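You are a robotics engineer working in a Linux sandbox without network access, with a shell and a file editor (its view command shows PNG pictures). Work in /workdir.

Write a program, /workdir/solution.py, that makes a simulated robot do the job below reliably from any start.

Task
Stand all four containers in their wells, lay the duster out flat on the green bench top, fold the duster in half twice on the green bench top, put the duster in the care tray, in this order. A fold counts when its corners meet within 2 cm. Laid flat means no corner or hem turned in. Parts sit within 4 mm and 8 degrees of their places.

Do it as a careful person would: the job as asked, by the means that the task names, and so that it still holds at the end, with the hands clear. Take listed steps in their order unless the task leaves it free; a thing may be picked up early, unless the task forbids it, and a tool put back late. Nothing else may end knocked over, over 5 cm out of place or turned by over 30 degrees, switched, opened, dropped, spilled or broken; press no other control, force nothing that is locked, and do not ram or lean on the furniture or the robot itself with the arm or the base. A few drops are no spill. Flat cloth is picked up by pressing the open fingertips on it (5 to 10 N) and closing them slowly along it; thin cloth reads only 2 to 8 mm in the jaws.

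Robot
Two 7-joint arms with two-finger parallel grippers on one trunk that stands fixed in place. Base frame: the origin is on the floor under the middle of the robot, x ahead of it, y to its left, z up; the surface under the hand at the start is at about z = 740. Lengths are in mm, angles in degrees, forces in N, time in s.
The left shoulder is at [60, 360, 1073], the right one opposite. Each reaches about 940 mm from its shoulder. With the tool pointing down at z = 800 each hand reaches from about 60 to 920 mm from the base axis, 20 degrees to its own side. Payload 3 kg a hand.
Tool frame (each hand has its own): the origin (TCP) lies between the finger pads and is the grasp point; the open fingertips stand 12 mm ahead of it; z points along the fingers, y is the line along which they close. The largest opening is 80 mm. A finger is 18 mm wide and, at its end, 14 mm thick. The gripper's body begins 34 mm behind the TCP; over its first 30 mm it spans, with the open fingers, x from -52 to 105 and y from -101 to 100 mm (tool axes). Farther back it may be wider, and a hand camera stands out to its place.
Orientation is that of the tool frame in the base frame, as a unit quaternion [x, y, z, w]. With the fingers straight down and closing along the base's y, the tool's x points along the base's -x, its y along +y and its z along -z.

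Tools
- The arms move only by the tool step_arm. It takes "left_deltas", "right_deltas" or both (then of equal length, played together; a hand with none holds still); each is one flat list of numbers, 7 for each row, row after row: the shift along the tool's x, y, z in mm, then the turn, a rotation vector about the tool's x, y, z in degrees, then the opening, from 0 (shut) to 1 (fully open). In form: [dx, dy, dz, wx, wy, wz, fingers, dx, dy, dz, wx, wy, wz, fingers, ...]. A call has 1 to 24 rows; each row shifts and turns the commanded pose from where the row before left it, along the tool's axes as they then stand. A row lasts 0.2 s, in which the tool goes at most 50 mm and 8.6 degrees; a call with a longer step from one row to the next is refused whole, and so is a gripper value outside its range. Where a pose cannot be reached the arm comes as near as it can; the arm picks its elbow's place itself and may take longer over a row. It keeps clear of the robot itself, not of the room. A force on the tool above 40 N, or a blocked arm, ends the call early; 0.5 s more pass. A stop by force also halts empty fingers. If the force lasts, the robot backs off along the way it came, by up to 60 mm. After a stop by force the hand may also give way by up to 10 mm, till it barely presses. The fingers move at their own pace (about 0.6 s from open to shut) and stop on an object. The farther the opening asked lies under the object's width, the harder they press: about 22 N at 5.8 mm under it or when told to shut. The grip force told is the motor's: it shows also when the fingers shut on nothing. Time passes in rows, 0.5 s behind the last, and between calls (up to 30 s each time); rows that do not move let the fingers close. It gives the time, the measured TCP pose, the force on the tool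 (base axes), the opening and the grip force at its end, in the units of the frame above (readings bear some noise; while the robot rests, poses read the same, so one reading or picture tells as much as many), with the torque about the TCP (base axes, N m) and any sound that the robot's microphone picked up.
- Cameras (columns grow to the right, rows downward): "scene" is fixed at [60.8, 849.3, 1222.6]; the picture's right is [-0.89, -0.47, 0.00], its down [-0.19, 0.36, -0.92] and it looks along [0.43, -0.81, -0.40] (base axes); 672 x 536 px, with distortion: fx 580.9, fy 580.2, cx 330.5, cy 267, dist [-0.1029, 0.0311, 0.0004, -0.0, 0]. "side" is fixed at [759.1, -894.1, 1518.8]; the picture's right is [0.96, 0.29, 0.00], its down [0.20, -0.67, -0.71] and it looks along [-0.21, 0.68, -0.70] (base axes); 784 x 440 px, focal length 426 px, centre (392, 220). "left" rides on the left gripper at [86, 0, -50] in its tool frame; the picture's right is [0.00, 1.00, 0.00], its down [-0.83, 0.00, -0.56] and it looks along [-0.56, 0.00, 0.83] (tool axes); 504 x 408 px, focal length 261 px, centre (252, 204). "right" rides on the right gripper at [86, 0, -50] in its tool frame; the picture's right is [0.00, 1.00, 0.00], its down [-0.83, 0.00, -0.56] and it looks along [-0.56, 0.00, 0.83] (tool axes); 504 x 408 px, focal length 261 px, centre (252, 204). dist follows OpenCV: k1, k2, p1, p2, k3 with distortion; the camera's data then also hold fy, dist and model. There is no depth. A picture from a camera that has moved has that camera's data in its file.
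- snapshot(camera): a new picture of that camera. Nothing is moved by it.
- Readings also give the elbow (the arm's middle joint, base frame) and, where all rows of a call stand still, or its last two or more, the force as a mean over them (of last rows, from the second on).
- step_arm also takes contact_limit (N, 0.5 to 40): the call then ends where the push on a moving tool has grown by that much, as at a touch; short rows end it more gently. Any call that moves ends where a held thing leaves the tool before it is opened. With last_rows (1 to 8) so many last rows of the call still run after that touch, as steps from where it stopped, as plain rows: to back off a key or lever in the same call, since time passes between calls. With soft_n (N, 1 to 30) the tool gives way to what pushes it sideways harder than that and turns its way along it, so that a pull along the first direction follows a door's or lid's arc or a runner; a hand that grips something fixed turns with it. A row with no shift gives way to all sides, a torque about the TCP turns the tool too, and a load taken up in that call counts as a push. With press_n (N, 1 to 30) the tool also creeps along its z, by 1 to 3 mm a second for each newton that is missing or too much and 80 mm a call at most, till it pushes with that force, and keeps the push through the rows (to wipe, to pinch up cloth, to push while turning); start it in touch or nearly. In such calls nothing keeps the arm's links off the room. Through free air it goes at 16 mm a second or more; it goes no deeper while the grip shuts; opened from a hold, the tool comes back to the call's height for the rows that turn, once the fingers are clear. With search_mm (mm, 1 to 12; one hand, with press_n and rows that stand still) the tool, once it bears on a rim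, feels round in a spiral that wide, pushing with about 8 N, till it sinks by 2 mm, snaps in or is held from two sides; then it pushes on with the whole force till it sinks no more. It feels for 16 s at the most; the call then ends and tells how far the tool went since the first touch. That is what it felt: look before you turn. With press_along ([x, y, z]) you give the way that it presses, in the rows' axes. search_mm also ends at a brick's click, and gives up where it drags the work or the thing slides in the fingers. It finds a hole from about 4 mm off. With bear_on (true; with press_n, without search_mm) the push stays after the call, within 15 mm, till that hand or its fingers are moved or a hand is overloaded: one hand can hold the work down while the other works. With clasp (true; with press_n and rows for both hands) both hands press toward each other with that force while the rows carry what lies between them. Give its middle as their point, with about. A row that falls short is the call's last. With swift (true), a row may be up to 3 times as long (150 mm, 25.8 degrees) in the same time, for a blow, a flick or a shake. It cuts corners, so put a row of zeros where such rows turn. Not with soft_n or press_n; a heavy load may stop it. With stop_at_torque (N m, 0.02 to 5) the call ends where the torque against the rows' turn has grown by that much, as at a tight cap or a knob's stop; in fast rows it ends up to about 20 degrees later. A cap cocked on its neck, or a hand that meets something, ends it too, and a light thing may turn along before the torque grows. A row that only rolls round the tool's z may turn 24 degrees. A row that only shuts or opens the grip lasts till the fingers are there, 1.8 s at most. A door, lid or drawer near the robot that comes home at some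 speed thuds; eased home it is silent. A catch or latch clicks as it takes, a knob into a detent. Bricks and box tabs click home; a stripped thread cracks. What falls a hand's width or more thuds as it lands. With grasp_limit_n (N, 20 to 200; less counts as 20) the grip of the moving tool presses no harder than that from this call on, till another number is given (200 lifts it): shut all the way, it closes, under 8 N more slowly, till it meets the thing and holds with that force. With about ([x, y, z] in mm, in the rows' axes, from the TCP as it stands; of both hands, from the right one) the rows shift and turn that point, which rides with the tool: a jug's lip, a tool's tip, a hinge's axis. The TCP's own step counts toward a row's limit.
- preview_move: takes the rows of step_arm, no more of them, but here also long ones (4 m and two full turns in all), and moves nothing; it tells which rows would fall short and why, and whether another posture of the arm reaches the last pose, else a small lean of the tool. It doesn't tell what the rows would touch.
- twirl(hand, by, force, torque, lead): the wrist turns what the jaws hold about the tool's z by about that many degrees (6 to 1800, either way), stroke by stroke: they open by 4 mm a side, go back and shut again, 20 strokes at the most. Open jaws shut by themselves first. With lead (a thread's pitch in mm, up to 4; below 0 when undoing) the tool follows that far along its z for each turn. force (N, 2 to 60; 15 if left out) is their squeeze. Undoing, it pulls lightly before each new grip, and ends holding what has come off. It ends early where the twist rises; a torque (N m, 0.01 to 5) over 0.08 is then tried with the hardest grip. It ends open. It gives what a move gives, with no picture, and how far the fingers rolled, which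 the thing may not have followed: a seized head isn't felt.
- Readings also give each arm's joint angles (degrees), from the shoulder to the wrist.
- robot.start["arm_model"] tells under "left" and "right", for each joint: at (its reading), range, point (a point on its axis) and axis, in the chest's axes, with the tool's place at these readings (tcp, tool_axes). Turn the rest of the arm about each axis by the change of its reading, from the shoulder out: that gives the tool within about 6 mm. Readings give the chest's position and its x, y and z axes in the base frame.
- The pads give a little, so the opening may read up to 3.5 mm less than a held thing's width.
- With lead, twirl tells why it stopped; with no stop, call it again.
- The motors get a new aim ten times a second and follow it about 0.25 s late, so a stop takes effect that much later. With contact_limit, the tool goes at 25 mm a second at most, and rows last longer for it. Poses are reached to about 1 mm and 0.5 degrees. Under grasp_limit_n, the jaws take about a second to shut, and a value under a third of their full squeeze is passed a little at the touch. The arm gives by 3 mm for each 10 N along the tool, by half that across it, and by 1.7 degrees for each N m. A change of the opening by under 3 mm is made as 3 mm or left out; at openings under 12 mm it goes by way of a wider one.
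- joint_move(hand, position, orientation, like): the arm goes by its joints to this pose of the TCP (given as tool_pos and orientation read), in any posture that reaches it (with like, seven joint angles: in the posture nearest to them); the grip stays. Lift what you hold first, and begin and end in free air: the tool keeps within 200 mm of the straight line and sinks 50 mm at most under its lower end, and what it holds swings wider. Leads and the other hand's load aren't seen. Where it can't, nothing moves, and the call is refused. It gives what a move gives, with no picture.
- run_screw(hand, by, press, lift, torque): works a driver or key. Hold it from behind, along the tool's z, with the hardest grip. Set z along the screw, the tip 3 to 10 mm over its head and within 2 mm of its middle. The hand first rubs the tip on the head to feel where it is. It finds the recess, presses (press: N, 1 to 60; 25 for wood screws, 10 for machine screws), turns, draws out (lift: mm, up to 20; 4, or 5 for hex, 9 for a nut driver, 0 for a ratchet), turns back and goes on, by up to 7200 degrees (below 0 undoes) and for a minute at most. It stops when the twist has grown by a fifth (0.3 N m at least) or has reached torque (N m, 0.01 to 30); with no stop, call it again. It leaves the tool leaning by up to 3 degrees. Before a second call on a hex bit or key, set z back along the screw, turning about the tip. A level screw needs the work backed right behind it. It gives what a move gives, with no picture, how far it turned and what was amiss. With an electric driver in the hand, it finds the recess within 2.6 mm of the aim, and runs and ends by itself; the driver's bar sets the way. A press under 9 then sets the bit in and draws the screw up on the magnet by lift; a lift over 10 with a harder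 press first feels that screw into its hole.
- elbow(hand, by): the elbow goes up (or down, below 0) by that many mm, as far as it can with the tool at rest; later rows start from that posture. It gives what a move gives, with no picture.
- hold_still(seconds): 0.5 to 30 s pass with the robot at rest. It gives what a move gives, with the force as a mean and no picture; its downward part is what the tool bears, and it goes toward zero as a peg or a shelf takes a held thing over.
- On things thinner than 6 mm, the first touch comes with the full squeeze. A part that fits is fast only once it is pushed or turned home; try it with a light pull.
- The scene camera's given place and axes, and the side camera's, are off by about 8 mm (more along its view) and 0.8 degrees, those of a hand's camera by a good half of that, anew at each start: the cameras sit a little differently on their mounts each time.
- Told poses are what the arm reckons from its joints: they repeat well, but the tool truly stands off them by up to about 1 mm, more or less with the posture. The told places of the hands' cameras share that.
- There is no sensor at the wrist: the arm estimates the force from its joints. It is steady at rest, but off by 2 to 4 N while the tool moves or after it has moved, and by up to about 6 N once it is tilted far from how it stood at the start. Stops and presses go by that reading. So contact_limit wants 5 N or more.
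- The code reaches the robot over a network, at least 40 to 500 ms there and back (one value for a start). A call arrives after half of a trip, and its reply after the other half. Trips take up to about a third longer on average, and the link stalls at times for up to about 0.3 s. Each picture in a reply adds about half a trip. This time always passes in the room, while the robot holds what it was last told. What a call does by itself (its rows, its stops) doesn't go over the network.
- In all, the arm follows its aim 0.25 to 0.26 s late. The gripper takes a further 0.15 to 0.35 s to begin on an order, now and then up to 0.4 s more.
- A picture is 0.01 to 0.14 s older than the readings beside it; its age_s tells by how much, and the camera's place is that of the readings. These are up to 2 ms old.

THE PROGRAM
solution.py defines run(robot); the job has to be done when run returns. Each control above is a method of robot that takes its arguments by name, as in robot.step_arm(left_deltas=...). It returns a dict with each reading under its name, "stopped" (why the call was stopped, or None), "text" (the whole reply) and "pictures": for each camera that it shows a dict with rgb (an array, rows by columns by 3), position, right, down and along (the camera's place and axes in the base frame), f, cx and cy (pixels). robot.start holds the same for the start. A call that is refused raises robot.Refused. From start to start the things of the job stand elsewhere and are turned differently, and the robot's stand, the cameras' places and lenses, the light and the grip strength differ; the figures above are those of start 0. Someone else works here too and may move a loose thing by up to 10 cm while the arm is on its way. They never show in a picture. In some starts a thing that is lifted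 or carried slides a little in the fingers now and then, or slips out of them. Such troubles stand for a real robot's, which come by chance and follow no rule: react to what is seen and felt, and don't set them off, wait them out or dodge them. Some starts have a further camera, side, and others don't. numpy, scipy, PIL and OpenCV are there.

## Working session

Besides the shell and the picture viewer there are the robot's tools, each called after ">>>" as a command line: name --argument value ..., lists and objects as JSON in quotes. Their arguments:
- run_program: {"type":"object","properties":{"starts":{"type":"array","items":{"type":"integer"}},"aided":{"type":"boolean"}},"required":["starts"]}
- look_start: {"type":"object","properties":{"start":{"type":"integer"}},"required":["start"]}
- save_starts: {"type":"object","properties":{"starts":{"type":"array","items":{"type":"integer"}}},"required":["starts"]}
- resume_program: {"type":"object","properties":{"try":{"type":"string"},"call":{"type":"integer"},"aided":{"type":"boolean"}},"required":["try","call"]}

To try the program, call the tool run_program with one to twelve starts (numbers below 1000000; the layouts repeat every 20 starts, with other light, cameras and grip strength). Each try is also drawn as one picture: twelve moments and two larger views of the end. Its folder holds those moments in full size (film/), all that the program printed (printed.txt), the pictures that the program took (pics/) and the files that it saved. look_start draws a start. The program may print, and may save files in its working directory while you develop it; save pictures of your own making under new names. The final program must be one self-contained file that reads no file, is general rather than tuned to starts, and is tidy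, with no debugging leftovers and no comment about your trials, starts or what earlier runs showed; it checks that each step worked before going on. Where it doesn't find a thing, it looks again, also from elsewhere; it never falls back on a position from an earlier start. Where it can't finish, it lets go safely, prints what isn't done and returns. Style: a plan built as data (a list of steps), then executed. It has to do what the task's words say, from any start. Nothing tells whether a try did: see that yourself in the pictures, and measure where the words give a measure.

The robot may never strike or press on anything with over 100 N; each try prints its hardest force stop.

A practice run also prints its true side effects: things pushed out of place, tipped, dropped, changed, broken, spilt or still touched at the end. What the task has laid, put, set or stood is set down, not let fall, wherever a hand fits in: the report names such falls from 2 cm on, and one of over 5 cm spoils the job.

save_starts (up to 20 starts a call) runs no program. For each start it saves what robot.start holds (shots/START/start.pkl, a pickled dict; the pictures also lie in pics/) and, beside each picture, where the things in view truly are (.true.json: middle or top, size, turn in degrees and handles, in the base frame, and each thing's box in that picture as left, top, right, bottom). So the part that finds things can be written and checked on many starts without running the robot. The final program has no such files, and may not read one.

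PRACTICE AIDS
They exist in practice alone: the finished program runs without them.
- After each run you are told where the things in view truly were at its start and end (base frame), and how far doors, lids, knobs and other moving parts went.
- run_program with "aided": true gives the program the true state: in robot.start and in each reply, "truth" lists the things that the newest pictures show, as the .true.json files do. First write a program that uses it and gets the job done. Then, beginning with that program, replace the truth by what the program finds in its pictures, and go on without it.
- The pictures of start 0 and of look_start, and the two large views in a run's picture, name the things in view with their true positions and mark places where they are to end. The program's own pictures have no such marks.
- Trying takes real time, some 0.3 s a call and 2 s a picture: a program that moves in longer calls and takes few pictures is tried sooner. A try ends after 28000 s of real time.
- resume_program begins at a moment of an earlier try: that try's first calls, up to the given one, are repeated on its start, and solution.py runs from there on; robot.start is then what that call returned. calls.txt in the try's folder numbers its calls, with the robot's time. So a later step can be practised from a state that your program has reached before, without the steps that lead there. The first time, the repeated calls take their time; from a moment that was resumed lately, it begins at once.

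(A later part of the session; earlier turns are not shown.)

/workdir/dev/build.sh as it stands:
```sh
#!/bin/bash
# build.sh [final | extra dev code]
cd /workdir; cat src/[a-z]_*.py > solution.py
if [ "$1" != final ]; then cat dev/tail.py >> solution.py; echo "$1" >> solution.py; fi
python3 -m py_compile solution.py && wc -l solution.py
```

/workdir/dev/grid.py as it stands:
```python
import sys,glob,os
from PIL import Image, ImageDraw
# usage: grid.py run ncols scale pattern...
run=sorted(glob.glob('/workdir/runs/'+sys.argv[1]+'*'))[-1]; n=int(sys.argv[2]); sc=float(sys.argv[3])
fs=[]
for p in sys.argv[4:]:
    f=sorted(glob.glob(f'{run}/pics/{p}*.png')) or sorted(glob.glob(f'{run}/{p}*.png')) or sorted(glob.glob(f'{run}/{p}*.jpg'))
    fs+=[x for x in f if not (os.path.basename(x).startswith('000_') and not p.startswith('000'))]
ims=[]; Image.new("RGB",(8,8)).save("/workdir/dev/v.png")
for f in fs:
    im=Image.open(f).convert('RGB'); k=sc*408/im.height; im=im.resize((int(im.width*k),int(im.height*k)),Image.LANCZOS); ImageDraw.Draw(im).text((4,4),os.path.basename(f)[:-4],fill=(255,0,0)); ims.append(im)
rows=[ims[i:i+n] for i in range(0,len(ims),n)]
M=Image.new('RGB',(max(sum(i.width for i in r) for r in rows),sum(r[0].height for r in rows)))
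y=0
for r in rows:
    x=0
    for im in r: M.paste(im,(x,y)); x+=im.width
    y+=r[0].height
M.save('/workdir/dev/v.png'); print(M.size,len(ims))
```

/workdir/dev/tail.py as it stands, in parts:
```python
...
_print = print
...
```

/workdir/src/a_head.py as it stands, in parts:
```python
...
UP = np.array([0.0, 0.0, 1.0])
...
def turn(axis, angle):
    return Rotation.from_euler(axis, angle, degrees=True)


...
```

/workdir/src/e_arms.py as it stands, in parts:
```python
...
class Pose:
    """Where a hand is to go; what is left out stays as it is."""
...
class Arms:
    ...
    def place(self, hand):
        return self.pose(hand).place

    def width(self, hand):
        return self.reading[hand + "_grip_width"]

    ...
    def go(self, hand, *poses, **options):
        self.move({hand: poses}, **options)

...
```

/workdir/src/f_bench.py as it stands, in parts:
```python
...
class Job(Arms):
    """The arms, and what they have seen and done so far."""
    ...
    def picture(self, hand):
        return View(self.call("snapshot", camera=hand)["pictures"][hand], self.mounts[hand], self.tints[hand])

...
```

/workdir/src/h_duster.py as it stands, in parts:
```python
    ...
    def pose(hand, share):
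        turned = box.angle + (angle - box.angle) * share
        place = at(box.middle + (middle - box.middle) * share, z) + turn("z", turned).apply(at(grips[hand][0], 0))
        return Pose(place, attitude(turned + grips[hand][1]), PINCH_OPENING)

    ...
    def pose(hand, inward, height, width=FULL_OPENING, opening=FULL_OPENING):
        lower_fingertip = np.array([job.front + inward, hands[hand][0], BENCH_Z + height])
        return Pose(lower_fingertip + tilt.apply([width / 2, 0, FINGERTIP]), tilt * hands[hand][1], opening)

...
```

>>> run_program --starts '[0,1,2,4,5,6,8,10,11,13,18,19]' --aided true

```text
start 0: the program ran to its end; ended at 1070 s after 410 calls; force stops 5, the hardest at 40 N; side effects: ca cloth is still touched; picture: runs/066_start0/film.png
truly, at the start (base frame, mm): light oil bottle middle [456.0, 219.0, 790.0], turned 82.0 degrees; metal polish pot middle [644.0, 215.0, 766.0], turned 172.0 degrees; grease tub middle [714.0, 143.0, 770.0], turned -115.0 degrees; wax stick middle [619.0, 290.0, 771.0], turned -155.0 degrees; duster middle [683.0, -21.0, 762.0], its own corners [[680.0, -34.0, 741.0], [673.0, 83.0, 741.0], [684.0, 33.0, 828.0], [671.0, -164.0, 743.0]], 22% lying open; green bench top top [660.0, -35.0, 740.0], turned 90.0 degrees; care tray top [554.0, -350.0, 748.0], turned 90.0 degrees; care tray middle [585.0, -350.0, 754.0], turned -90.0 degrees; light switch rocker middle [934.0, 250.0, 1193.0], turned to 7.0 degrees (shut -7.0, open 7.0)
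truly, at the end (base frame, mm): light oil bottle middle [412.0, -286.0, 765.0], turned 31.0 degrees; metal polish pot middle [631.0, -255.0, 774.0], turned -128.0 degrees; grease tub middle [640.0, -317.0, 778.0], turned -36.0 degrees; wax stick middle [648.0, -369.0, 779.0], turned -82.0 degrees; duster middle [521.0, 219.0, 947.0], its own corners [[495.0, 175.0, 868.0], [548.0, 285.0, 763.0], [487.0, 180.0, 876.0], [504.0, 168.0, 1115.0]], 19% lying open; green bench top top [660.0, -35.0, 740.0], turned 90.0 degrees; care tray top [489.0, -302.0, 748.0], turned 99.0 degrees; light switch rocker middle [934.0, 250.0, 1193.0], turned to 7.0 degrees (shut -7.0, open 7.0)
truly, parts that move: light switch rocker turns from -7 (shut) to 7 (open) degrees: 7 at the start, 7 to 7 on the way, 7 at the end; door lever turns from 0 (shut) to 40 (open) degrees: -0 at the start, -0 to -0 on the way, -0 at the end
434 'lay the duster flat': stopped in row 3 (left hand): the held thing left the tool; the commanded pose is now t
538 'lay the duster flat': stopped in row 3 (left hand): the held thing left the tool; the commanded pose is now t
739 'lay the duster flat': the left hand fell short of [611.  31. 870.]
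949 'lay the duster flat': no corner of the duster was found
976 'lay the duster flat': the duster is not between the fingers
1002 'lay the duster flat': the duster is not between the fingers
1070 'lay the duster flat': the right hand fell short of [ 510.  221. 1165.]
TIME
end 1070s real 2421s cpu 30

start 1: the program ran to its end; ended at 965 s after 370 calls; force stops 2, the hardest at 40 N; side effects: ca cloth is still touched; picture: runs/066_start1/film.png
truly, at the start (base frame, mm): light oil bottle middle [851.0, -31.0, 790.0], turned 176.0 degrees; metal polish pot middle [637.0, 99.0, 766.0], turned 54.0 degrees; grease tub middle [544.0, 158.0, 770.0], turned -142.0 degrees; wax stick middle [774.0, 178.0, 771.0], turned 126.0 degrees; duster middle [619.0, -190.0, 760.0], its own corners [[599.0, -209.0, 741.0], [644.0, -82.0, 760.0], [607.0, -130.0, 815.0], [544.0, -329.0, 741.0]], 28% lying open; green bench top top [710.0, -185.0, 740.0], turned 90.0 degrees; care tray top [604.0, -500.0, 748.0], turned 90.0 degrees; care tray middle [635.0, -500.0, 754.0], turned -90.0 degrees
truly, at the end (base frame, mm): light oil bottle middle [746.0, -417.0, 798.0], turned 133.0 degrees; metal polish pot middle [746.0, -477.0, 774.0], turned 114.0 degrees; grease tub middle [745.0, -539.0, 778.0], turned -82.0 degrees; wax stick middle [747.0, -592.0, 779.0], turned -173.0 degrees; duster middle [606.0, 65.0, 752.0], its own corners [[618.0, 290.0, 787.0], [542.0, 0.0, 744.0], [629.0, -139.0, 741.0], [534.0, 61.0, 741.0]], 47% lying open; green bench top top [710.0, -185.0, 740.0], turned 90.0 degrees; care tray top [599.0, -500.0, 748.0], turned 90.0 degrees
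truly, parts that move: light switch rocker turns from -7 (shut) to 7 (open) degrees: 7 at the start, 7 to 7 on the way, 7 at the end; door lever turns from 0 (shut) to 40 (open) degrees: -0 at the start, -0 to -0 on the way, -0 at the end
224 'stand the oil bottle in its well': stopped in row 5 (right hand): the held thing left the tool; the commanded
561 'lay the duster flat': the right hand fell short of [646.  27. 760.]
766 'lay the duster flat': no corner of the duster was found
813 'lay the duster flat': the right hand fell short of [654.  -4. 870.]
864 'lay the duster flat': the right hand fell short of [651.   4. 870.]
918 'lay the duster flat': the right hand fell short of [670.   3. 760.]
965 'lay the duster flat': the right hand fell short of [650. -14. 760.]
TIME
end 965s real 2402s cpu 28

start 2: the program ran to its end; ended at 1112 s after 413 calls; force stops 5, the hardest at 40 N; side effects: ca cloth is still touched; picture: runs/066_start2/film.png
truly, at the start (base frame, mm): light oil bottle middle [724.0, 92.0, 790.0], turned 89.0 degrees; metal polish pot middle [738.0, 249.0, 766.0], turned 177.0 degrees; grease tub middle [628.0, 368.0, 770.0], turned -148.0 degrees; wax stick middle [849.0, 319.0, 771.0], turned 95.0 degrees; duster middle [623.0, -22.0, 762.0], its own corners [[635.0, -32.0, 741.0], [619.0, 79.0, 759.0], [557.0, -14.0, 764.0], [560.0, -130.0, 741.0]], 25% lying open; green bench top top [710.0, -85.0, 740.0], turned 90.0 degrees; care tray top [604.0, -400.0, 748.0], turned 90.0 degrees; care tray middle [635.0, -400.0, 754.0], turned -90.0 degrees; light switch rocker middle [983.0, 200.0, 1193.0], turned to 7.0 degrees (shut -7.0, open 7.0)
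truly, at the end (base frame, mm): light oil bottle middle [750.0, -313.0, 798.0], turned 155.0 degrees; metal polish pot middle [751.0, -375.0, 774.0], turned -123.0 degrees; grease tub middle [752.0, -439.0, 778.0], turned -73.0 degrees; wax stick middle [752.0, -490.0, 779.0], turned 169.0 degrees; duster middle [657.0, -48.0, 762.0], its own corners [[615.0, 113.0, 741.0], [631.0, -53.0, 753.0], [555.0, -192.0, 774.0], [613.0, -43.0, 741.0]], 25% lying open; green bench top top [710.0, -85.0, 740.0], turned 90.0 degrees; care tray top [604.0, -400.0, 748.0], turned 90.0 degrees; care tray middle [635.0, -400.0, 754.0], turned -90.0 degrees
truly, parts that move: light switch rocker turns from -7 (shut) to 7 (open) degrees: 7 at the start, 7 to 7 on the way, 7 at the end; door lever turns from 0 (shut) to 40 (open) degrees: -0 at the start, -0 to -0 on the way, -0 at the end
292 'stand the oil bottle in its well': stopped in row 4 (right hand): the held thing left the tool; the commanded
570 'lay the duster flat': the left hand fell short of [565.  86. 870.]
668 'lay the duster flat': the left hand fell short of [559.  79. 870.]
719 'lay the duster flat': the left hand fell short of [671.   4. 760.]
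831 'lay the duster flat': the duster is not between the fingers
1073 'lay the duster flat': the duster is not between the fingers
1112 'lay the duster flat': the duster is not between the fingers
TIME
end 1112s real 2511s cpu 29

start 4: the program ran to its end; ended at 1106 s after 412 calls; force stops 4, the hardest at 40 N; side effects: ca cloth is still touched; picture: runs/066_start4/film.png
truly, at the start (base frame, mm): light oil bottle middle [764.0, 28.0, 790.0], turned -125.0 degrees; metal polish pot middle [679.0, 311.0, 766.0], turned -30.0 degrees; grease tub middle [585.0, 169.0, 770.0], turned 25.0 degrees; wax stick middle [575.0, 347.0, 771.0], turned -132.0 degrees; duster middle [690.0, -43.0, 760.0], its own corners [[676.0, -68.0, 741.0], [673.0, 66.0, 742.0], [662.0, -48.0, 817.0], [657.0, -173.0, 741.0]], 23% lying open; green bench top top [660.0, -35.0, 740.0], turned 90.0 degrees; care tray top [554.0, -350.0, 748.0], turned 90.0 degrees; care tray middle [585.0, -350.0, 754.0], turned -90.0 degrees
truly, at the end (base frame, mm): light oil bottle middle [700.0, -264.0, 798.0], turned -151.0 degrees; metal polish pot middle [702.0, -326.0, 774.0], turned 30.0 degrees; grease tub middle [701.0, -389.0, 778.0], turned 89.0 degrees; wax stick middle [702.0, -439.0, 779.0], turned -70.0 degrees; duster middle [776.0, 70.0, 919.0], its own corners [[818.0, 198.0, 992.0], [751.0, -61.0, 995.0], [771.0, -34.0, 756.0], [729.0, 144.0, 805.0]], 16% lying open; green bench top top [660.0, -35.0, 740.0], turned 90.0 degrees; care tray top [554.0, -350.0, 748.0], turned 90.0 degrees; light switch rocker middle [933.0, 250.0, 1193.0], turned to 7.0 degrees (shut -7.0, open 7.0); care tray middle [585.0, -350.0, 754.0], turned -90.0 degrees
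truly, parts that move: light switch rocker turns from -7 (shut) to 7 (open) degrees: 7 at the start, 7 to 7 on the way, 7 at the end; door lever turns from 0 (shut) to 40 (open) degrees: -0 at the start, -0 to -0 on the way, -0 at the end
240 'stand the oil bottle in its well': stopped in row 5 (left hand): the held thing left the tool; the commanded 
334 'stand the oil bottle in its well': stopped in row 4 (right hand): the held thing left the tool; the commanded
719 'lay the duster flat': the right hand fell short of [541.  60. 870.]
828 'lay the duster flat': the left hand fell short of [499.  79. 870.]
930 'lay the duster flat': the duster is not between the fingers
979 'lay the duster flat': the right hand fell short of [549.  60. 870.]
1106 'lay the duster flat': the left hand fell short of [ 791.  116. 1035.]
TIME
end 1106s real 2660s cpu 31

start 5: the program ran to its end; ended at 668 s after 315 calls; force stops 0; side effects: ca cloth is still touched; picture: runs/066_start5/film.png
truly, at the start (base frame, mm): light oil bottle middle [650.0, 103.0, 790.0], turned 170.0 degrees; metal polish pot middle [525.0, 107.0, 766.0], turned 38.0 degrees; grease tub middle [454.0, 193.0, 770.0], turned -146.0 degrees; wax stick middle [626.0, 253.0, 771.0], turned 136.0 degrees; duster middle [581.0, -127.0, 760.0], its own corners [[589.0, -156.0, 741.0], [545.0, -22.0, 756.0], [478.0, -142.0, 755.0], [600.0, -272.0, 741.0]], 29% lying open; green bench top top [610.0, -85.0, 740.0], turned 90.0 degrees; care tray top [504.0, -400.0, 748.0], turned 90.0 degrees; light switch rocker middle [883.0, 200.0, 1193.0], turned to 7.0 degrees (shut -7.0, open 7.0); care tray middle [535.0, -400.0, 754.0], turned -90.0 degrees
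truly, at the end (base frame, mm): light oil bottle middle [653.0, -314.0, 798.0], turned -131.0 degrees; metal polish pot middle [652.0, -375.0, 774.0], turned -86.0 degrees; grease tub middle [652.0, -438.0, 778.0], turned -88.0 degrees; wax stick middle [652.0, -491.0, 779.0], turned -164.0 degrees; duster middle [474.0, -212.0, 1019.0], its own corners [[405.0, -190.0, 870.0], [461.0, -195.0, 1091.0], [490.0, -114.0, 1052.0], [510.0, -206.0, 866.0]], 13% lying open; green bench top top [610.0, -85.0, 740.0], turned 90.0 degrees; care tray top [506.0, -400.0, 748.0], turned 90.0 degrees; care tray middle [537.0, -400.0, 754.0], turned -90.0 degrees
truly, parts that move: light switch rocker turns from -7 (shut) to 7 (open) degrees: 7 at the start, 7 to 7 on the way, 7 at the end; door lever turns from 0 (shut) to 40 (open) degrees: -0 at the start, -0 to -0 on the way, -0 at the end
164 'stand the polish pot in its well': the polish pot is not seen in its well
282 'stand the polish pot in its well': the polish pot is not seen in its well
462 'lay the duster flat': the left hand fell short of [ 458. -219. 1165.]
501 'lay the duster flat': the left hand fell short of [ 458. -219. 1165.]
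570 'lay the duster flat': the left hand fell short of [ 458. -219. 1165.]
634 'lay the duster flat': the left hand fell short of [ 458. -219. 1165.]
668 'lay the duster flat': the left hand fell short of [ 458. -219. 1165.]
TIME
end 668s real 1441s cpu 27

start 6: the program ran to its end; ended at 908 s after 364 calls; force stops 0; side effects: ca cloth is still touched; picture: runs/066_start6/film.png
truly, at the start (base frame, mm): light oil bottle middle [471.0, 353.0, 790.0], turned -15.0 degrees; metal polish pot middle [719.0, 236.0, 766.0], turned 93.0 degrees; grease tub middle [542.0, 301.0, 770.0], turned 130.0 degrees; wax stick middle [667.0, 89.0, 771.0], turned 21.0 degrees; duster middle [531.0, -43.0, 762.0], its own corners [[536.0, -38.0, 741.0], [556.0, 53.0, 742.0], [479.0, 22.0, 797.0], [476.0, -145.0, 741.0]], 25% lying open; green bench top top [560.0, -35.0, 740.0], turned 90.0 degrees; care tray top [454.0, -350.0, 748.0], turned 90.0 degrees; light switch rocker middle [834.0, 250.0, 1193.0], turned to 7.0 degrees (shut -7.0, open 7.0); care tray middle [485.0, -350.0, 754.0], turned -90.0 degrees
truly, at the end (base frame, mm): light oil bottle middle [600.0, -264.0, 798.0], turned 46.0 degrees; metal polish pot middle [601.0, -327.0, 774.0], turned 124.0 degrees; grease tub middle [601.0, -389.0, 778.0], turned -5.0 degrees; wax stick middle [601.0, -441.0, 779.0], turned 81.0 degrees; duster middle [423.0, 234.0, 957.0], its own corners [[445.0, 188.0, 1082.0], [399.0, 224.0, 889.0], [457.0, 220.0, 770.0], [409.0, 252.0, 898.0]], 12% lying open; green bench top top [560.0, -35.0, 740.0], turned 90.0 degrees; care tray top [454.0, -350.0, 748.0], turned 90.0 degrees; light switch rocker middle [834.0, 250.0, 1193.0], turned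 to 7.0 degrees (shut -7.0, open 7.0)
truly, parts that move: light switch rocker turns from -7 (shut) to 7 (open) degrees: 7 at the start, 7 to 7 on the way, 7 at the end
627 'lay the duster flat': stopped in row 3 (right hand): the held thing left the tool; the commanded pose is now 
688 'lay the duster flat': the right hand fell short of [ 410.  230. 1165.]
726 'lay the duster flat': the right hand fell short of [ 410.  230. 1165.]
765 'lay the duster flat': the right hand fell short of [ 410.  230. 1165.]
804 'lay the duster flat': the right hand fell short of [ 410.  230. 1165.]
870 'lay the duster flat': the right hand fell short of [ 410.  230. 1165.]
908 'lay the duster flat': the right hand fell short of [ 410.  230. 1165.]
TIME
end 908s real 2376s cpu 25

start 8: the program ran to its end; ended at 1181 s after 472 calls; force stops 2, the hardest at 40 N; side effects: ca cloth is still touched; picture: runs/066_start8/film.png
truly, at the start (base frame, mm): light oil bottle middle [502.0, 114.0, 790.0], turned -48.0 degrees; metal polish pot middle [508.0, 230.0, 766.0], turned 151.0 degrees; grease tub middle [682.0, 308.0, 770.0], turned -42.0 degrees; wax stick middle [722.0, 165.0, 771.0], turned -157.0 degrees; duster middle [681.0, -52.0, 761.0], its own corners [[685.0, -46.0, 741.0], [701.0, 64.0, 762.0], [615.0, -30.0, 765.0], [614.0, -166.0, 741.0]], 25% lying open; green bench top top [710.0, -35.0, 740.0], turned 90.0 degrees; care tray top [604.0, -350.0, 748.0], turned 90.0 degrees; care tray middle [635.0, -350.0, 754.0], turned -90.0 degrees
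truly, at the end (base frame, mm): light oil bottle middle [750.0, -265.0, 798.0], turned -3.0 degrees; metal polish pot middle [751.0, -326.0, 774.0], turned -59.0 degrees; grease tub middle [752.0, -389.0, 778.0], turned 64.0 degrees; wax stick middle [751.0, -440.0, 779.0], turned 112.0 degrees; duster middle [565.0, -93.0, 757.0], its own corners [[482.0, 79.0, 742.0], [623.0, -52.0, 745.0], [609.0, -274.0, 803.0], [603.0, -56.0, 741.0]], 44% lying open; green bench top top [710.0, -35.0, 740.0], turned 90.0 degrees; care tray top [604.0, -350.0, 748.0], turned 90.0 degrees; care tray middle [635.0, -350.0, 754.0], turned -90.0 degrees
truly, parts that move: light switch rocker turns from -7 (shut) to 7 (open) degrees: 7 at the start, 7 to 7 on the way, 7 at the end; door lever turns from 0 (shut) to 40 (open) degrees: -0 at the start, -0 to -0 on the way, -0 at the end
60 'stand the wax stick in its well': stopped in row 5 (left hand): the held thing left the tool; the commanded p
277 'stand the wax stick in its well': the wax stick could not be brought within reach
378 'stand the grease tub in its well': the fingers missed the grease tub
1006 'fold the duster in half': the duster is not neatly folded in half
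1033 'lay the duster flat': stopped in row 4 (right hand): the held thing left the tool; the commanded pose is now 
1127 'lay the duster flat': the left hand fell short of [607. -25. 870.]
1181 'lay the duster flat': the left hand fell short of [596.   4. 870.]
TIME
end 1181s real 2552s cpu 40

start 10: the program ran to its end; ended at 1410 s after 547 calls; force stops 0; side effects: ca cloth is still touched; picture: runs/066_start10/film.png
truly, at the start (base frame, mm): light oil bottle middle [566.0, 318.0, 790.0], turned 95.0 degrees; metal polish pot middle [846.0, 338.0, 766.0], turned 124.0 degrees; grease tub middle [640.0, 208.0, 770.0], turned -62.0 degrees; wax stick middle [588.0, 207.0, 771.0], turned 99.0 degrees; duster middle [719.0, -20.0, 766.0], its own corners [[724.0, -31.0, 741.0], [698.0, 58.0, 741.0], [686.0, 34.0, 830.0], [701.0, -147.0, 741.0]], 22% lying open; care tray top [654.0, -350.0, 748.0], turned 90.0 degrees; care tray middle [685.0, -350.0, 754.0], turned -90.0 degrees
truly, at the end (base frame, mm): light oil bottle middle [801.0, -265.0, 798.0], turned 155.0 degrees; metal polish pot middle [801.0, -326.0, 774.0], turned 169.0 degrees; grease tub middle [801.0, -389.0, 778.0], turned -1.0 degrees; wax stick middle [800.0, -439.0, 779.0], turned 39.0 degrees; duster middle [635.0, -167.0, 761.0], its own corners [[620.0, -172.0, 741.0], [640.0, 19.0, 765.0], [618.0, -121.0, 759.0], [673.0, -337.0, 800.0]], 47% lying open; green bench top top [760.0, -35.0, 740.0], turned 90.0 degrees; care tray top [654.0, -350.0, 748.0], turned 90.0 degrees; care tray middle [685.0, -350.0, 754.0], turned -90.0 degrees
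truly, parts that move: light switch rocker turns from -7 (shut) to 7 (open) degrees: 7 at the start, 7 to 7 on the way, 7 at the end
412 'lay the duster flat': no corner of the duster was found
607 'lay the duster flat': no corner of the duster was found
653 'lay the duster flat': the left hand fell short of [687. -59. 870.]
942 'lay the duster flat': the left hand fell short of [713. -64. 870.]
1025 'lay the duster flat': the right hand fell short of [720.  88. 870.]
1134 'lay the duster flat': the duster is not between the fingers
1410 'lay the duster flat': the left hand fell short of [680. -79. 870.]
TIME
end 1410s real 3135s cpu 32

start 11: the program ran to its end; ended at 630 s after 267 calls; force stops 0; side effects: ca cloth is still touched; picture: runs/066_start11/film.png
truly, at the start (base frame, mm): light oil bottle middle [458.0, 221.0, 790.0], turned 30.0 degrees; metal polish pot middle [669.0, 98.0, 766.0], turned 154.0 degrees; grease tub middle [362.0, 103.0, 770.0], turned 163.0 degrees; wax stick middle [516.0, 335.0, 771.0], turned 111.0 degrees; duster middle [474.0, -82.0, 761.0], its own corners [[478.0, -98.0, 741.0], [426.0, 14.0, 745.0], [416.0, -124.0, 751.0], [545.0, -225.0, 741.0]], 27% lying open; green bench top top [510.0, -85.0, 740.0], turned 90.0 degrees; care tray top [404.0, -400.0, 748.0], turned 90.0 degrees; light switch rocker middle [784.0, 200.0, 1193.0], turned to 7.0 degrees (shut -7.0, open 7.0); care tray middle [435.0, -400.0, 754.0], turned -90.0 degrees
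truly, at the end (base frame, mm): light oil bottle middle [550.0, -314.0, 798.0], turned 89.0 degrees; metal polish pot middle [551.0, -376.0, 774.0], turned -131.0 degrees; grease tub middle [551.0, -438.0, 778.0], turned -137.0 degrees; wax stick middle [551.0, -491.0, 779.0], turned -144.0 degrees; duster middle [387.0, 217.0, 978.0], its own corners [[311.0, 185.0, 876.0], [418.0, 144.0, 1004.0], [398.0, 151.0, 1003.0], [347.0, 211.0, 885.0]], 11% lying open; green bench top top [510.0, -85.0, 740.0], turned 90.0 degrees; care tray top [404.0, -400.0, 748.0], turned 90.0 degrees; light switch rocker middle [784.0, 200.0, 1193.0], turned to 7.0 degrees (shut -7.0, open 7.0)
truly, parts that move: light switch rocker turns from -7 (shut) to 7 (open) degrees: 7 at the start, 7 to 7 on the way, 7 at the end
285 'lay the duster flat': the right hand fell short of [ 359.  230. 1165.]
322 'lay the duster flat': the right hand fell short of [ 359.  230. 1165.]
388 'lay the duster flat': the right hand fell short of [ 359.  230. 1165.]
424 'lay the duster flat': the right hand fell short of [ 359.  230. 1165.]
533 'lay the duster flat': the right hand fell short of [ 359.  230. 1165.]
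599 'lay the duster flat': the right hand fell short of [ 359.  230. 1165.]
630 'lay the duster flat': the right hand fell short of [ 359.  230. 1165.]
TIME
end 630s real 1624s cpu 19

start 13: the program ran to its end; ended at 1582 s after 750 calls; force stops 0; side effects: none; picture: runs/066_start13/film.png
truly, at the start (base frame, mm): light oil bottle middle [584.0, 92.0, 790.0], turned 173.0 degrees; metal polish pot middle [498.0, 136.0, 766.0], turned 32.0 degrees; grease tub middle [369.0, 260.0, 770.0], turned -91.0 degrees; wax stick middle [636.0, 242.0, 771.0], turned 171.0 degrees; duster middle [538.0, -154.0, 761.0], its own corners [[529.0, -158.0, 741.0], [509.0, -77.0, 741.0], [490.0, -167.0, 811.0], [546.0, -288.0, 741.0]], 23% lying open; green bench top top [560.0, -135.0, 740.0], turned 90.0 degrees; care tray top [454.0, -450.0, 748.0], turned 90.0 degrees; light switch rocker middle [833.0, 150.0, 1193.0], turned to 7.0 degrees (shut -7.0, open 7.0); care tray middle [485.0, -450.0, 754.0], turned -90.0 degrees; door lever middle [872.0, 512.0, 1021.0], turned to -0.0 degrees (shut 0.0, open 40.0)
truly, at the end (base frame, mm): light oil bottle middle [462.0, -21.0, 790.0], turned -23.0 degrees; metal polish pot middle [807.0, -439.0, 763.0], turned -2.0 degrees; grease tub middle [599.0, -487.0, 778.0], turned -31.0 degrees; wax stick middle [600.0, -538.0, 779.0], turned -128.0 degrees; duster middle [538.0, -154.0, 761.0], its own corners [[529.0, -158.0, 741.0], [509.0, -77.0, 741.0], [490.0, -167.0, 811.0], [546.0, -288.0, 741.0]], 23% lying open; green bench top top [560.0, -135.0, 740.0], turned 90.0 degrees; care tray top [452.0, -450.0, 748.0], turned 90.0 degrees; care tray middle [483.0, -450.0, 754.0], turned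 -90.0 degrees; door lever middle [872.0, 512.0, 1021.0], turned to -0.0 degrees (shut 0.0, open 40.0)
truly, parts that move: light switch rocker turns from -7 (shut) to 7 (open) degrees: 7 at the start, 7 to 7 on the way, 7 at the end; door lever turns from 0 (shut) to 40 (open) degrees: -0 at the start, -0 to -0 on the way, -0 at the end
194 'stand the polish pot in its well': the polish pot is not seen in its well
232 'stand the polish pot in its well': the polish pot is not where it was
569 'stand the polish pot in its well': the polish pot could not be brought within reach
912 'stand the polish pot in its well': the polish pot could not be brought within reach
1246 'stand the polish pot in its well': the polish pot could not be brought within reach
1576 'stand the polish pot in its well': the polish pot could not be brought within reach
1581 not done: stand the polish pot in its well; stand the oil bottle in its well; lay the duster flat; fold the du
TIME
end 1581s real 2051s cpu 77

start 18: the program ran to its end; ended at 605 s after 252 calls; force stops 2, the hardest at 40 N; side effects: ca cloth is still touched; picture: runs/066_start18/film.png
truly, at the start (base frame, mm): light oil bottle middle [756.0, 77.0, 790.0], turned -45.0 degrees; metal polish pot middle [642.0, 225.0, 766.0], turned -124.0 degrees; grease tub middle [446.0, 138.0, 770.0], turned -174.0 degrees; wax stick middle [588.0, -13.0, 771.0], turned 153.0 degrees; duster middle [587.0, -112.0, 762.0], its own corners [[590.0, -110.0, 741.0], [526.0, -20.0, 760.0], [517.0, -166.0, 760.0], [624.0, -250.0, 741.0]], 27% lying open; green bench top top [560.0, -185.0, 740.0], turned 90.0 degrees; care tray top [454.0, -500.0, 748.0], turned 90.0 degrees; care tray middle [485.0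, -500.0, 754.0], turned -90.0 degrees; light switch rocker middle [833.0, 100.0, 1193.0], turned to 7.0 degrees (shut -7.0, open 7.0)
truly, at the end (base frame, mm): light oil bottle middle [601.0, -414.0, 798.0], turned 45.0 degrees; metal polish pot middle [601.0, -475.0, 774.0], turned -49.0 degrees; grease tub middle [602.0, -539.0, 778.0], turned -114.0 degrees; wax stick middle [601.0, -590.0, 779.0], turned -147.0 degrees; duster middle [428.0, -206.0, 899.0], its own corners [[392.0, -247.0, 743.0], [488.0, -193.0, 763.0], [419.0, -132.0, 1029.0], [480.0, -217.0, 1008.0]], 11% lying open; green bench top top [560.0, -185.0, 740.0], turned 90.0 degrees; care tray top [454.0, -500.0, 748.0], turned 90.0 degrees; care tray middle [485.0, -500.0, 754.0], turned -90.0 degrees
truly, parts that move: light switch rocker turns from -7 (shut) to 7 (open) degrees: 7 at the start, 7 to 7 on the way, 7 at the end; door lever turns from 0 (shut) to 40 (open) degrees: -0 at the start, -0 to -0 on the way, -0 at the end
273 'lay the duster flat': the left hand fell short of [ 410. -286. 1165.]
354 'lay the duster flat': the left hand fell short of [ 410. -286. 1165.]
424 'lay the duster flat': the left hand fell short of [ 410. -286. 1165.]
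459 'lay the duster flat': the left hand fell short of [ 410. -286. 1165.]
494 'lay the duster flat': the left hand fell short of [ 410. -286. 1165.]
534 'lay the duster flat': the left hand fell short of [ 410. -286. 1165.]
605 'lay the duster flat': the left hand fell short of [ 410. -286. 1165.]
TIME
end 605s real 1629s cpu 20

start 19: the program ran to its end; ended at 691 s after 313 calls; force stops 0; side effects: ca cloth is still touched; picture: runs/066_start19/film.png
truly, at the start (base frame, mm): light oil bottle middle [709.0, -13.0, 790.0], turned 64.0 degrees; metal polish pot middle [676.0, 98.0, 766.0], turned -57.0 degrees; grease tub middle [769.0, 57.0, 770.0], turned -94.0 degrees; wax stick middle [807.0, 155.0, 771.0], turned 132.0 degrees; duster middle [646.0, -227.0, 762.0], its own corners [[643.0, -242.0, 741.0], [623.0, -125.0, 743.0], [610.0, -255.0, 793.0], [647.0, -365.0, 741.0]], 24% lying open; green bench top top [660.0, -185.0, 740.0], turned 90.0 degrees; care tray top [554.0, -500.0, 748.0], turned 90.0 degrees; care tray middle [585.0, -500.0, 754.0], turned -90.0 degrees
truly, at the end (base frame, mm): light oil bottle middle [701.0, -413.0, 798.0], turned 29.0 degrees; metal polish pot middle [701.0, -476.0, 774.0], turned 63.0 degrees; grease tub middle [701.0, -539.0, 778.0], turned 42.0 degrees; wax stick middle [702.0, -589.0, 779.0], turned 159.0 degrees; duster middle [534.0, -124.0, 880.0], its own corners [[495.0, -132.0, 809.0], [519.0, -118.0, 1098.0], [633.0, -149.0, 823.0], [597.0, -79.0, 741.0]], 14% lying open; green bench top top [660.0, -185.0, 740.0], turned 90.0 degrees; care tray top [554.0, -500.0, 748.0], turned 90.0 degrees; care tray middle [585.0, -500.0, 754.0], turned -90.0 degrees
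truly, parts that move: light switch rocker turns from -7 (shut) to 7 (open) degrees: 7 at the start, 7 to 7 on the way, 7 at the end; door lever turns from 0 (shut) to 40 (open) degrees: -0 at the start, -0 to -0 on the way, -0 at the end
73 'stand the wax stick in its well': stopped in row 4 (right hand): the held thing left the tool; the commanded 
226 'stand the oil bottle in its well': stopped in row 5 (right hand): the held thing left the tool; the commanded
248 'stand the oil bottle in its well': stopped in row 5 (right hand): the held thing left the tool; the commanded
434 'lay the duster flat': the left hand fell short of [ 510. -221. 1165.]
550 'lay the duster flat': the left hand fell short of [ 510. -221. 1165.]
582 'lay the duster flat': the left hand fell short of [ 510. -221. 1165.]
691 'lay the duster flat': the left hand fell short of [ 510. -221. 1165.]
TIME
end 691s real 1660s cpu 25
```

```bash
cd /workdir; grep -E "polish" runs/066_start13/log.txt | sed -n 3,32p | cut -c1-170; grep -B6 -A1 "not seen in its well" runs/066_start5/log.txt | cut -c1-200
```

```text
   73 #44   sight polish pot [498.2 135.8 740. ]  0.97 T [498.0, 136.0, 766.0] 
  114 #64   sight polish pot [498.9 135.8 740. ]  0.96 T [498.0, 136.0, 766.0] 
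  117 #66   sight polish pot [499.6 135.8 740. ]  0.96 T [498.0, 136.0, 766.0] 
  159 #86   sight polish pot [498.8 135.9 740. ]  0.96 T [498.0, 136.0, 766.0] 
  159 #86 pick polish pot right [498.8 135.9 778. ] yaw 0 lean 0 True merit 32
  168 #89   sight polish pot [498.3 138.4 740. ]  0.95 T [498.0, 136.0, 766.0] 
  194 #103   in well polish pot False [582.0, -428.0, 888.0] 1 tray [483.0, -450.0, 754.0]
  194 #103 == setback in 'stand the polish pot in its well': the polish pot is not seen in its well
  203 #107   sight polish pot none [413.0, -464.0, 1040.0]
  207 #109   sight polish pot none [413.0, -464.0, 1040.0]
  214 #112   sight polish pot none [599.0, 15.0, 1091.0]
  222 #115   sight polish pot none [414.0, -464.0, 1038.0]
  229 #118   sight polish pot [ 608.4 -367.8  771. ] LYING 20 0.66 T [547.0, -432.0, 1091.0] 22
  229 #118 pick polish pot right [ 650.6 -353.8  776. ] yaw 13 lean 30 False merit -15
  232 #120   sight polish pot [ 763.  -420.9  763. ] LYING -12 0.50 T [807.0, -439.0, 763.0] 89
  232 #120 == setback in 'stand the polish pot in its well': the polish pot is not where it was
  242 #124   sight polish pot none [807.0, -439.0, 763.0]
  245 #126   sight polish pot none [807.0, -439.0, 763.0]
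  252 #129   sight polish pot none [807.0, -439.0, 763.0]
  259 #132   sight polish pot none [807.0, -439.0, 763.0]
  265 #135   sight polish pot [ 810.1 -405.3  763. ] LYING -89 0.85 T [807.0, -439.0, 763.0] 89
  297 #150   sight polish pot none [807.0, -439.0, 763.0]
  301 #152   sight polish pot none [807.0, -439.0, 763.0]
  308 #155   sight polish pot none [807.0, -439.0, 763.0]
  316 #158   sight polish pot none [807.0, -439.0, 763.0]
  322 #161   sight polish pot [ 810.1 -407.1  763. ] LYING -90 0.87 T [807.0, -439.0, 763.0] 89
  354 #176   sight polish pot none [807.0, -439.0, 763.0]
  357 #178   sight polish pot none [807.0, -439.0, 763.0]
  364 #181   sight polish pot none [807.0, -439.0, 763.0]
  372 #184   sight polish pot none [807.0, -439.0, 763.0]
  146 #87   touch False [524.6 105.5 777. ] [0.0, 0.3, 1.4]
  150 #90   picked w 45.5
  154 #92   held seat [-0.9  0.  36.9] foot-tcp [  0.2   1.  -36.2] mid [ 651.8 -377.1  888.8] T [652.0, -376.0, 888.0] 0 well [ 650.5 -376.9] lift -0.7 share 0.89
  156 #94   held seat [-0.9  0.  36.9] foot-tcp [ -0.1   1.1 -36.3] mid [ 649.9 -376.3  824.5] T [650.0, -375.0, 824.0] 0 well [ 650.7 -377.1] lift -0.5 share 1.02
  160 #96   touch True [ 650.9 -378.   784.9] [0.3, 0.6, 2.3]
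  164 #99   in well polish pot False [669.0, -375.0, 890.0] 1 tray [536.0, -400.0, 754.0]
  164 #99 == setback in 'stand the polish pot in its well': the polish pot is not seen in its well
  172 #103   sight polish pot none [564.0, -449.0, 771.0]
--
  263 #146   touch False [467.1 120.2 777. ] [2.5, 0.8, 2.7]
  267 #149   picked w 45.5
  271 #151   held seat [-1.8  0.2 36.9] foot-tcp [ -0.1   1.7 -36.1] mid [ 649.2 -376.7  892.2] T [650.0, -376.0, 892.0] 0 well [ 651. -377.] lift -0.7 share 0.80
  273 #153   held seat [-1.8  0.2 36.9] foot-tcp [ -0.2   2.  -36.8] mid [ 650.4 -376.1  823.7] T [651.0, -376.0, 824.0] 0 well [ 651.1 -377.1] lift -0.2 share 0.96
  277 #155   touch True [ 651.4 -379.   784.9] [0.3, 0.9, 1.4]
  282 #158   in well polish pot False [668.0, -375.0, 890.0] 1 tray [537.0, -400.0, 754.0]
  282 #158 == setback in 'stand the polish pot in its well': the polish pot is not seen in its well
  289 #162   sight polish pot none [575.0, -469.0, 771.0]
```

```bash
cd /workdir; grep -E "wax|STOP|picked|set down" runs/066_start8/log.txt | head -42 | cut -c1-150; grep -h "STOP" runs/066_start{0,1,2,4,8,18}/log.txt | grep -v "held thing\|sank" | cut -c1-200
```

```text
   43 #28   sight wax stick [722.5 166.5 740. ]  0.98 T [722.0, 165.0, 771.0] 
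   46 #30   sight wax stick [722.1 166.5 740. ]  0.95 T [722.0, 165.0, 771.0] 
   46 #30 pick wax stick left [722.5 166.5 782. ] yaw -60 lean 0 True merit 20
   50 #32   sight wax stick [721.8 166.7 740. ]  0.92 T [722.0, 165.0, 771.0] 
   60 #37   STOP stopped in row 5 (left hand): the held thing left the tool; the commanded pose is now the measured one [721.  166.7 882.4] [ 430.5 -4
   60 #37 == setback in 'stand the wax stick in its well': stopped in row 5 (left hand): the held thing left the tool; the commanded pose is now the m
   68 #41   sight wax stick [713.7 172.4 752. ] LYING 118 0.76 T [699.0, 196.0, 752.0] 90
   71 #43   sight wax stick [714.3 171.7 752. ] LYING 119 0.78 T [699.0, 196.0, 752.0] 90
   71 #43 pick wax stick left [700.4 197.1 756.3] yaw -61 lean 14 False merit 0
   75 #45   sight wax stick [714.  170.9 752. ] LYING 118 0.78 T [699.0, 196.0, 752.0] 90
   85 #49   picked w 22.9
   95 #54   set down [530.6 -41.1 756.3] yaw -90
   98 #56   sight wax stick [532.  -71.7 752. ] LYING 88 0.81 T [532.0, -42.0, 752.0] 90
  101 #58   sight wax stick [532.  -71.7 752. ] LYING 88 0.82 T [532.0, -42.0, 752.0] 90
  101 #58 pick wax stick right [532.8 -41.7 754.5] yaw 88 lean 0 False merit 31
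  109 #61   sight wax stick [531.1 -71.6 752. ] LYING 90 0.83 T [532.0, -42.0, 752.0] 90
  119 #65   picked w 22.8
  128 #70   set down [590.6  40.  754.5] yaw 90
  136 #73   sight wax stick [589.2  10.5 752. ] LYING 91 0.82 T [588.0, 40.0, 752.0] 90
  139 #75   sight wax stick [587.8  11.1 752. ] LYING 86 0.82 T [588.0, 40.0, 752.0] 90
  139 #75 pick wax stick right [589.   29.  754.5] yaw 86 lean 0 False merit 19
  148 #78   sight wax stick [587.2  10.  752. ] LYING 90 0.82 T [588.0, 40.0, 752.0] 90
  157 #82   picked w 22.6
  167 #87   set down [524.6 -50.4 754.5] yaw 60
  173 #90   sight wax stick [512.  -63.7 752. ] LYING 58 0.81 T [528.0, -39.0, 752.0] 90
  177 #92   sight wax stick [514.2 -63.3 752. ] LYING 62 0.81 T [528.0, -39.0, 752.0] 90
  177 #92 pick wax stick right [527.8 -38.2 754.5] yaw 58 lean 0 False merit 31
  184 #95   sight wax stick [511.8 -64.2 752. ] LYING 60 0.83 T [528.0, -39.0, 752.0] 90
  194 #99   picked w 22.8
  204 #104   set down [590.6  40.  754.5] yaw 90
  211 #107   sight wax stick [592.    9.3 752. ] LYING 88 0.81 T [592.0, 39.0, 752.0] 90
  214 #109   sight wax stick [592.2   9.3 752. ] LYING 88 0.79 T [592.0, 39.0, 752.0] 90
  214 #109 pick wax stick right [592.4  27.3 754.5] yaw 88 lean 0 False merit 24
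  222 #112   sight wax stick [591.1   9.1 752. ] LYING 90 0.82 T [592.0, 39.0, 752.0] 90
  232 #116   picked w 22.8
  241 #121   set down [524.6 -50.4 754.5] yaw 60
  247 #124   sight wax stick [513.1 -64.2 752. ] LYING 59 0.81 T [529.0, -39.0, 752.0] 90
  250 #126   sight wax stick [514.3 -63.  752. ] LYING 58 0.81 T [529.0, -39.0, 752.0] 90
  250 #126 pick wax stick right [528.8 -38.7 754.5] yaw 59 lean 0 False merit 32
  258 #129   sight wax stick [512.8 -64.3 752. ] LYING 60 0.82 T [529.0, -39.0, 752.0] 90
  268 #133   picked w 22.6
  277 #138   set down [610.6  40.  754.5] yaw 60
  994 #384   STOP stopped in row 9 (left hand): the force on the tool passed its limit at 40 N (the readings are from after the  [598.8 309.5 752.2] [ 429.2 -469.5 1050.1]
  997 #385   STOP stopped in row 9 (left hand): the force on the tool passed its limit at 40 N (the readings are from after the  [599.5 308.8 752.3] [ 429.2 -469.6 1050.1]
 1000 #386   STOP stopped in row 11 (left hand): the force on the tool passed its limit at 40 N (the readings are from after the [600.1 308.6 752.5] [ 429.3 -469.6 1050. ]
 1021 #394   STOP stopped in row 13 (left hand): the force on the tool passed its limit at 40 N (the readings are from after the [596.3 311.1 752.6] [ 429.  -469.8 1050.2]
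 1024 #395   STOP stopped in row 12 (left hand): the force on the tool passed its limit at 40 N (the readings are from after the [596.3 312.1 752.4] [ 429.1 -469.7 1050.2]
  786 #308   STOP stopped in row 13 (left hand): the force on the tool passed its limit at 40 N (the readings are from after the [643.1 295.4 752.1] [ 428.5 -469.4 1050.2]
  888 #343   STOP stopped in row 12 (left hand): the force on the tool passed its limit at 40 N (the readings are from after the [644.9 275.6 752.3] [ 430.7 -469.7 1050. ]
  592 #255   STOP stopped in row 12 (right hand): the force on the tool passed its limit at 40 N (the readings are from after th [ 429.   469.9 1050.4] [ 712.5 -149.7  752. ]
  596 #256   STOP stopped in row 11 (right hand): the force on the tool passed its limit at 40 N (the readings are from after th [ 429.1  469.8 1050.4] [ 712.7 -149.4  752. ]
 1103 #410   STOP stopped in row 11 (right hand): the force on the tool passed its limit at 40 N (the readings are from after th [ 430.   471.3 1048.9] [ 569.1 -179.4  752.7]
 1107 #411   STOP stopped in row 11 (right hand): the force on the tool passed its limit at 40 N (the readings are from after th [ 430.1  471.3 1048.9] [ 569.4 -179.2  752.7]
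 1111 #412   STOP stopped in row 13 (right hand): the force on the tool passed its limit at 40 N (the readings are from after th [ 430.1  471.3 1048.9] [ 569.8 -178.8  752.8]
  923 #358   STOP stopped in row 9 (left hand): the force on the tool passed its limit at 40 N (the readings are from after the  [501.4  45.7 752.1] [ 429.5 -470.3 1048.6]
  926 #359   STOP stopped in row 9 (left hand): the force on the tool passed its limit at 40 N (the readings are from after the  [501.3  45.4 752.1] [ 429.5 -470.3 1048.6]
  929 #360   STOP stopped in row 9 (left hand): the force on the tool passed its limit at 40 N (the readings are from after the  [501.3  45.  752.2] [ 429.5 -470.3 1048.6]
  952 #369   STOP stopped in row 10 (left hand): the force on the tool passed its limit at 40 N (the readings are from after the [500.4  47.5 752.3] [ 430.1 -470.1 1049.7]
 1151 #463   STOP stopped in row 9 (right hand): the force on the tool passed its limit at 40 N (the readings are from after the [ 427.6  469.4 1049.1] [ 613.1 -315.7  760.2]
 1155 #464   STOP stopped in row 12 (right hand): the force on the tool passed its limit at 40 N (the readings are from after th [ 427.5  469.4 1049.1] [ 613.4 -315.6  760.1]
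  343 #166   STOP stopped in row 11 (left hand): the force on the tool passed its limit at 40 N (the readings are from after the [442.7  54.9 751.7] [ 430.2 -469.6 1049.9]
  344 #167   STOP stopped in row 1 (left hand): the force on the tool passed its limit at 40 N (the readings are from after the  [442.5  54.9 751.7] [ 430.2 -469.5 1049.9]
```

```bash
cd /workdir; python3 dev/grid.py 066_start5 4 1.0 s094 s099 s158 s103; sed -n 94,101p runs/066_start5/calls.txt; grep -h "touch True\|picked\|in well polish" runs/066_start5/log.txt | cut -c1-120 | sed -n 6,16p
```

```text
(2016, 408) 4
94 156.0 s snapshot
95 157.7 s step_arm
96 160.1 s step_arm
97 162.0 s step_arm
98 164.4 s step_arm
99 164.6 s snapshot
100 166.6 s step_arm
101 168.8 s step_arm
  124 #76   touch True [ 650.1 -439.   789. ] [0.3, 0.1, 2.1]
  150 #90   picked w 45.5
  160 #96   touch True [ 650.9 -378.   784.9] [0.3, 0.6, 2.3]
  164 #99   in well polish pot False [669.0, -375.0, 890.0] 1 tray [536.0, -400.0, 754.0]
  205 #120   picked w 44.7
  212 #123   touch True [508.4  39.6 762.9] [0.1, 1.1, 4.7]
  236 #134   picked w 45.8
  243 #137   touch True [468.1 125.6 782.2] [0.4, -0.8, 0.9]
  267 #149   picked w 45.5
  277 #155   touch True [ 651.4 -379.   784.9] [0.3, 0.9, 1.4]
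  282 #158   in well polish pot False [668.0, -375.0, 890.0] 1 tray [537.0, -400.0, 754.0]
```

View /workdir/dev/v.png

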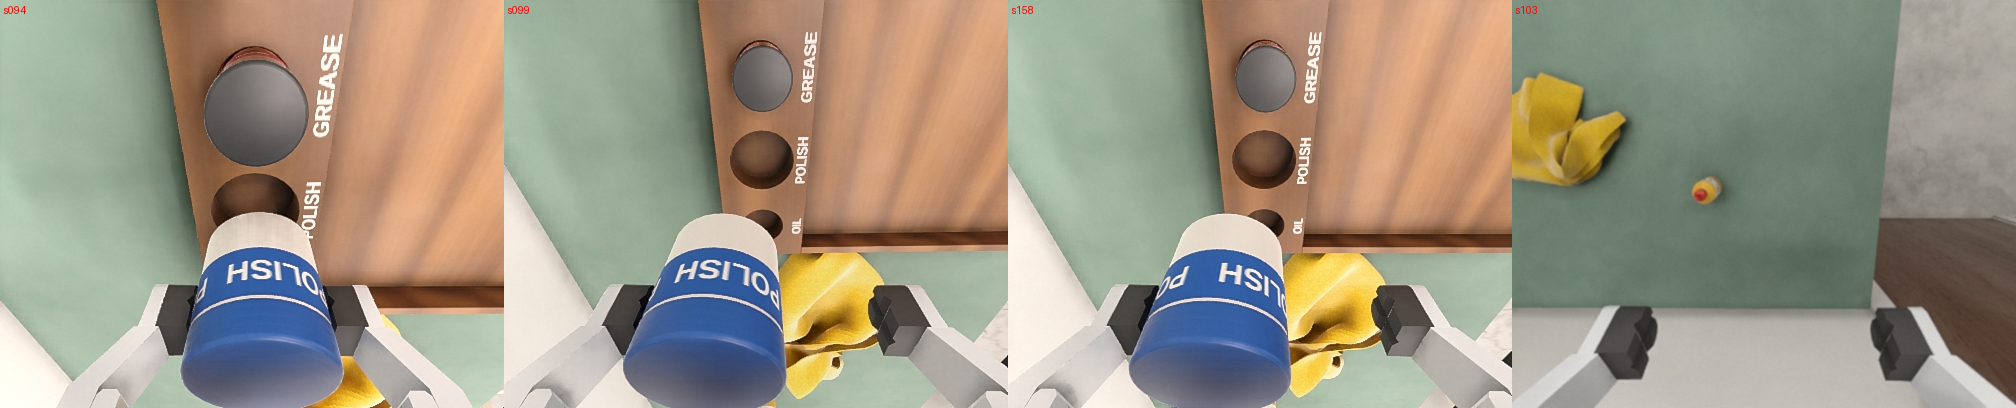

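```bash
cd /workdir; cat > /tmp/x.py <<'EOF'
def run(robot):
    job = Job(robot); job.opening['right'] = 0
    def show(t): _print(t, job.place('right'), 'w', job.width('right'), 'gf', job.reading['right_gripper_force'], 'F', job.reading['right_contact_force'], [ (x['name'][:6], x['centre']) for x in job.reading.get('truth') or [] if ('polish' in x['name'] or 'tray' in x['name']) and 'centre' in x])
    show('start')
    job.go('right', Pose(opening=62.5), rest=3); show('open')
    job.picture('right'); show('pic')
    job.go('right', Pose(opening=62.5), rest=3); show('wait')
    job.go('right', Pose(attitude=turn('z', 12) * job.pose('right').attitude), rest=2); show('roll')
    job.go('right', Pose(job.place('right') + UP * 10), rest=2); job.picture('right'); show('up10')
    job.go('right', Pose(job.place('right') + UP * 60), rest=2); job.picture('right'); show('up70')
EOF
dev/build.sh "$(cat /tmp/x.py)"
```

```text
1627 solution.py
```

>>> resume_program --try "066_start5" --call 96 --aided true

```text
start 5: the program ran to its end; ended at 169 s after 8 calls; force stops 0; side effects: none; picture: runs/067_start5/film.png
truly, at the start (base frame, mm): light oil bottle middle [650.0, 103.0, 790.0], turned 170.0 degrees; metal polish pot middle [525.0, 107.0, 766.0], turned 38.0 degrees; grease tub middle [454.0, 193.0, 770.0], turned -146.0 degrees; wax stick middle [626.0, 253.0, 771.0], turned 136.0 degrees; duster middle [581.0, -127.0, 760.0], its own corners [[589.0, -156.0, 741.0], [545.0, -22.0, 756.0], [478.0, -142.0, 755.0], [600.0, -272.0, 741.0]], 29% lying open; green bench top top [610.0, -85.0, 740.0], turned 90.0 degrees; care tray top [504.0, -400.0, 748.0], turned 90.0 degrees; light switch rocker middle [883.0, 200.0, 1193.0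], turned to 7.0 degrees (shut -7.0, open 7.0); care tray middle [535.0, -400.0, 754.0], turned -90.0 degrees
truly, at the end (base frame, mm): light oil bottle middle [650.0, 103.0, 790.0], turned 170.0 degrees; metal polish pot middle [651.0, -376.0, 774.0], turned 95.0 degrees; grease tub middle [651.0, -438.0, 778.0], turned -87.0 degrees; wax stick middle [652.0, -490.0, 779.0], turned -164.0 degrees; duster middle [581.0, -127.0, 760.0], its own corners [[589.0, -156.0, 741.0], [545.0, -22.0, 756.0], [478.0, -142.0, 755.0], [600.0, -272.0, 741.0]], 29% lying open; green bench top top [610.0, -85.0, 740.0], turned 90.0 degrees; care tray top [505.0, -400.0, 748.0], turned 90.0 degrees; care tray middle [536.0, -400.0, 754.0], turned -90.0 degrees
truly, parts that move: light switch rocker turns from -7 (shut) to 7 (open) degrees: 7 at the start, 7 to 7 on the way, 7 at the end; door lever turns from 0 (shut) to 40 (open) degrees: -0 at the start, -0 to -0 on the way, -0 at the end
start [ 651.1 -377.9  785.1] w 45.5 gf 23.5 F [0.3, 0.6, 2.3] [('metal ', [651.0, -376.0, 775.0]), ('care t', [535.0, -400.0, 754.0])]
open [ 648.9 -378.6  784.9] w 61.5 gf 0.1 F [-3.3, 0.8, 2.6] [('metal ', [655.0, -377.0, 778.0]), ('care t', [536.0, -400.0, 754.0])]
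pic [ 648.9 -378.6  784.9] w 61.5 gf 0.1 F [-3.3, 0.8, 2.6] [('metal ', [655.0, -377.0, 778.0]), ('care t', [536.0, -400.0, 754.0])]
wait [ 648.9 -378.6  784.9] w 61.5 gf 0.1 F [-3.4, 0.7, 2.6] [('metal ', [655.0, -377.0, 778.0]), ('care t', [536.0, -400.0, 754.0])]
roll [ 650.5 -379.   784.7] w 62.3 gf 0.1 F [-0.3, 1.2, 0.9] [('metal ', [651.0, -376.0, 774.0]), ('care t', [536.0, -400.0, 754.0])]
up10 [ 650.4 -378.5  795. ] w 62.3 gf 0.0 F [-0.7, -0.2, 0.4] [('metal ', [651.0, -376.0, 774.0]), ('care t', [536.0, -400.0, 754.0])]
up70 [ 650.  -378.4  854.8] w 62.3 gf 0.0 F [-0.7, 1.0, 0.8] [('metal ', [651.0, -376.0, 774.0]), ('care t', [536.0, -400.0, 754.0])]
```

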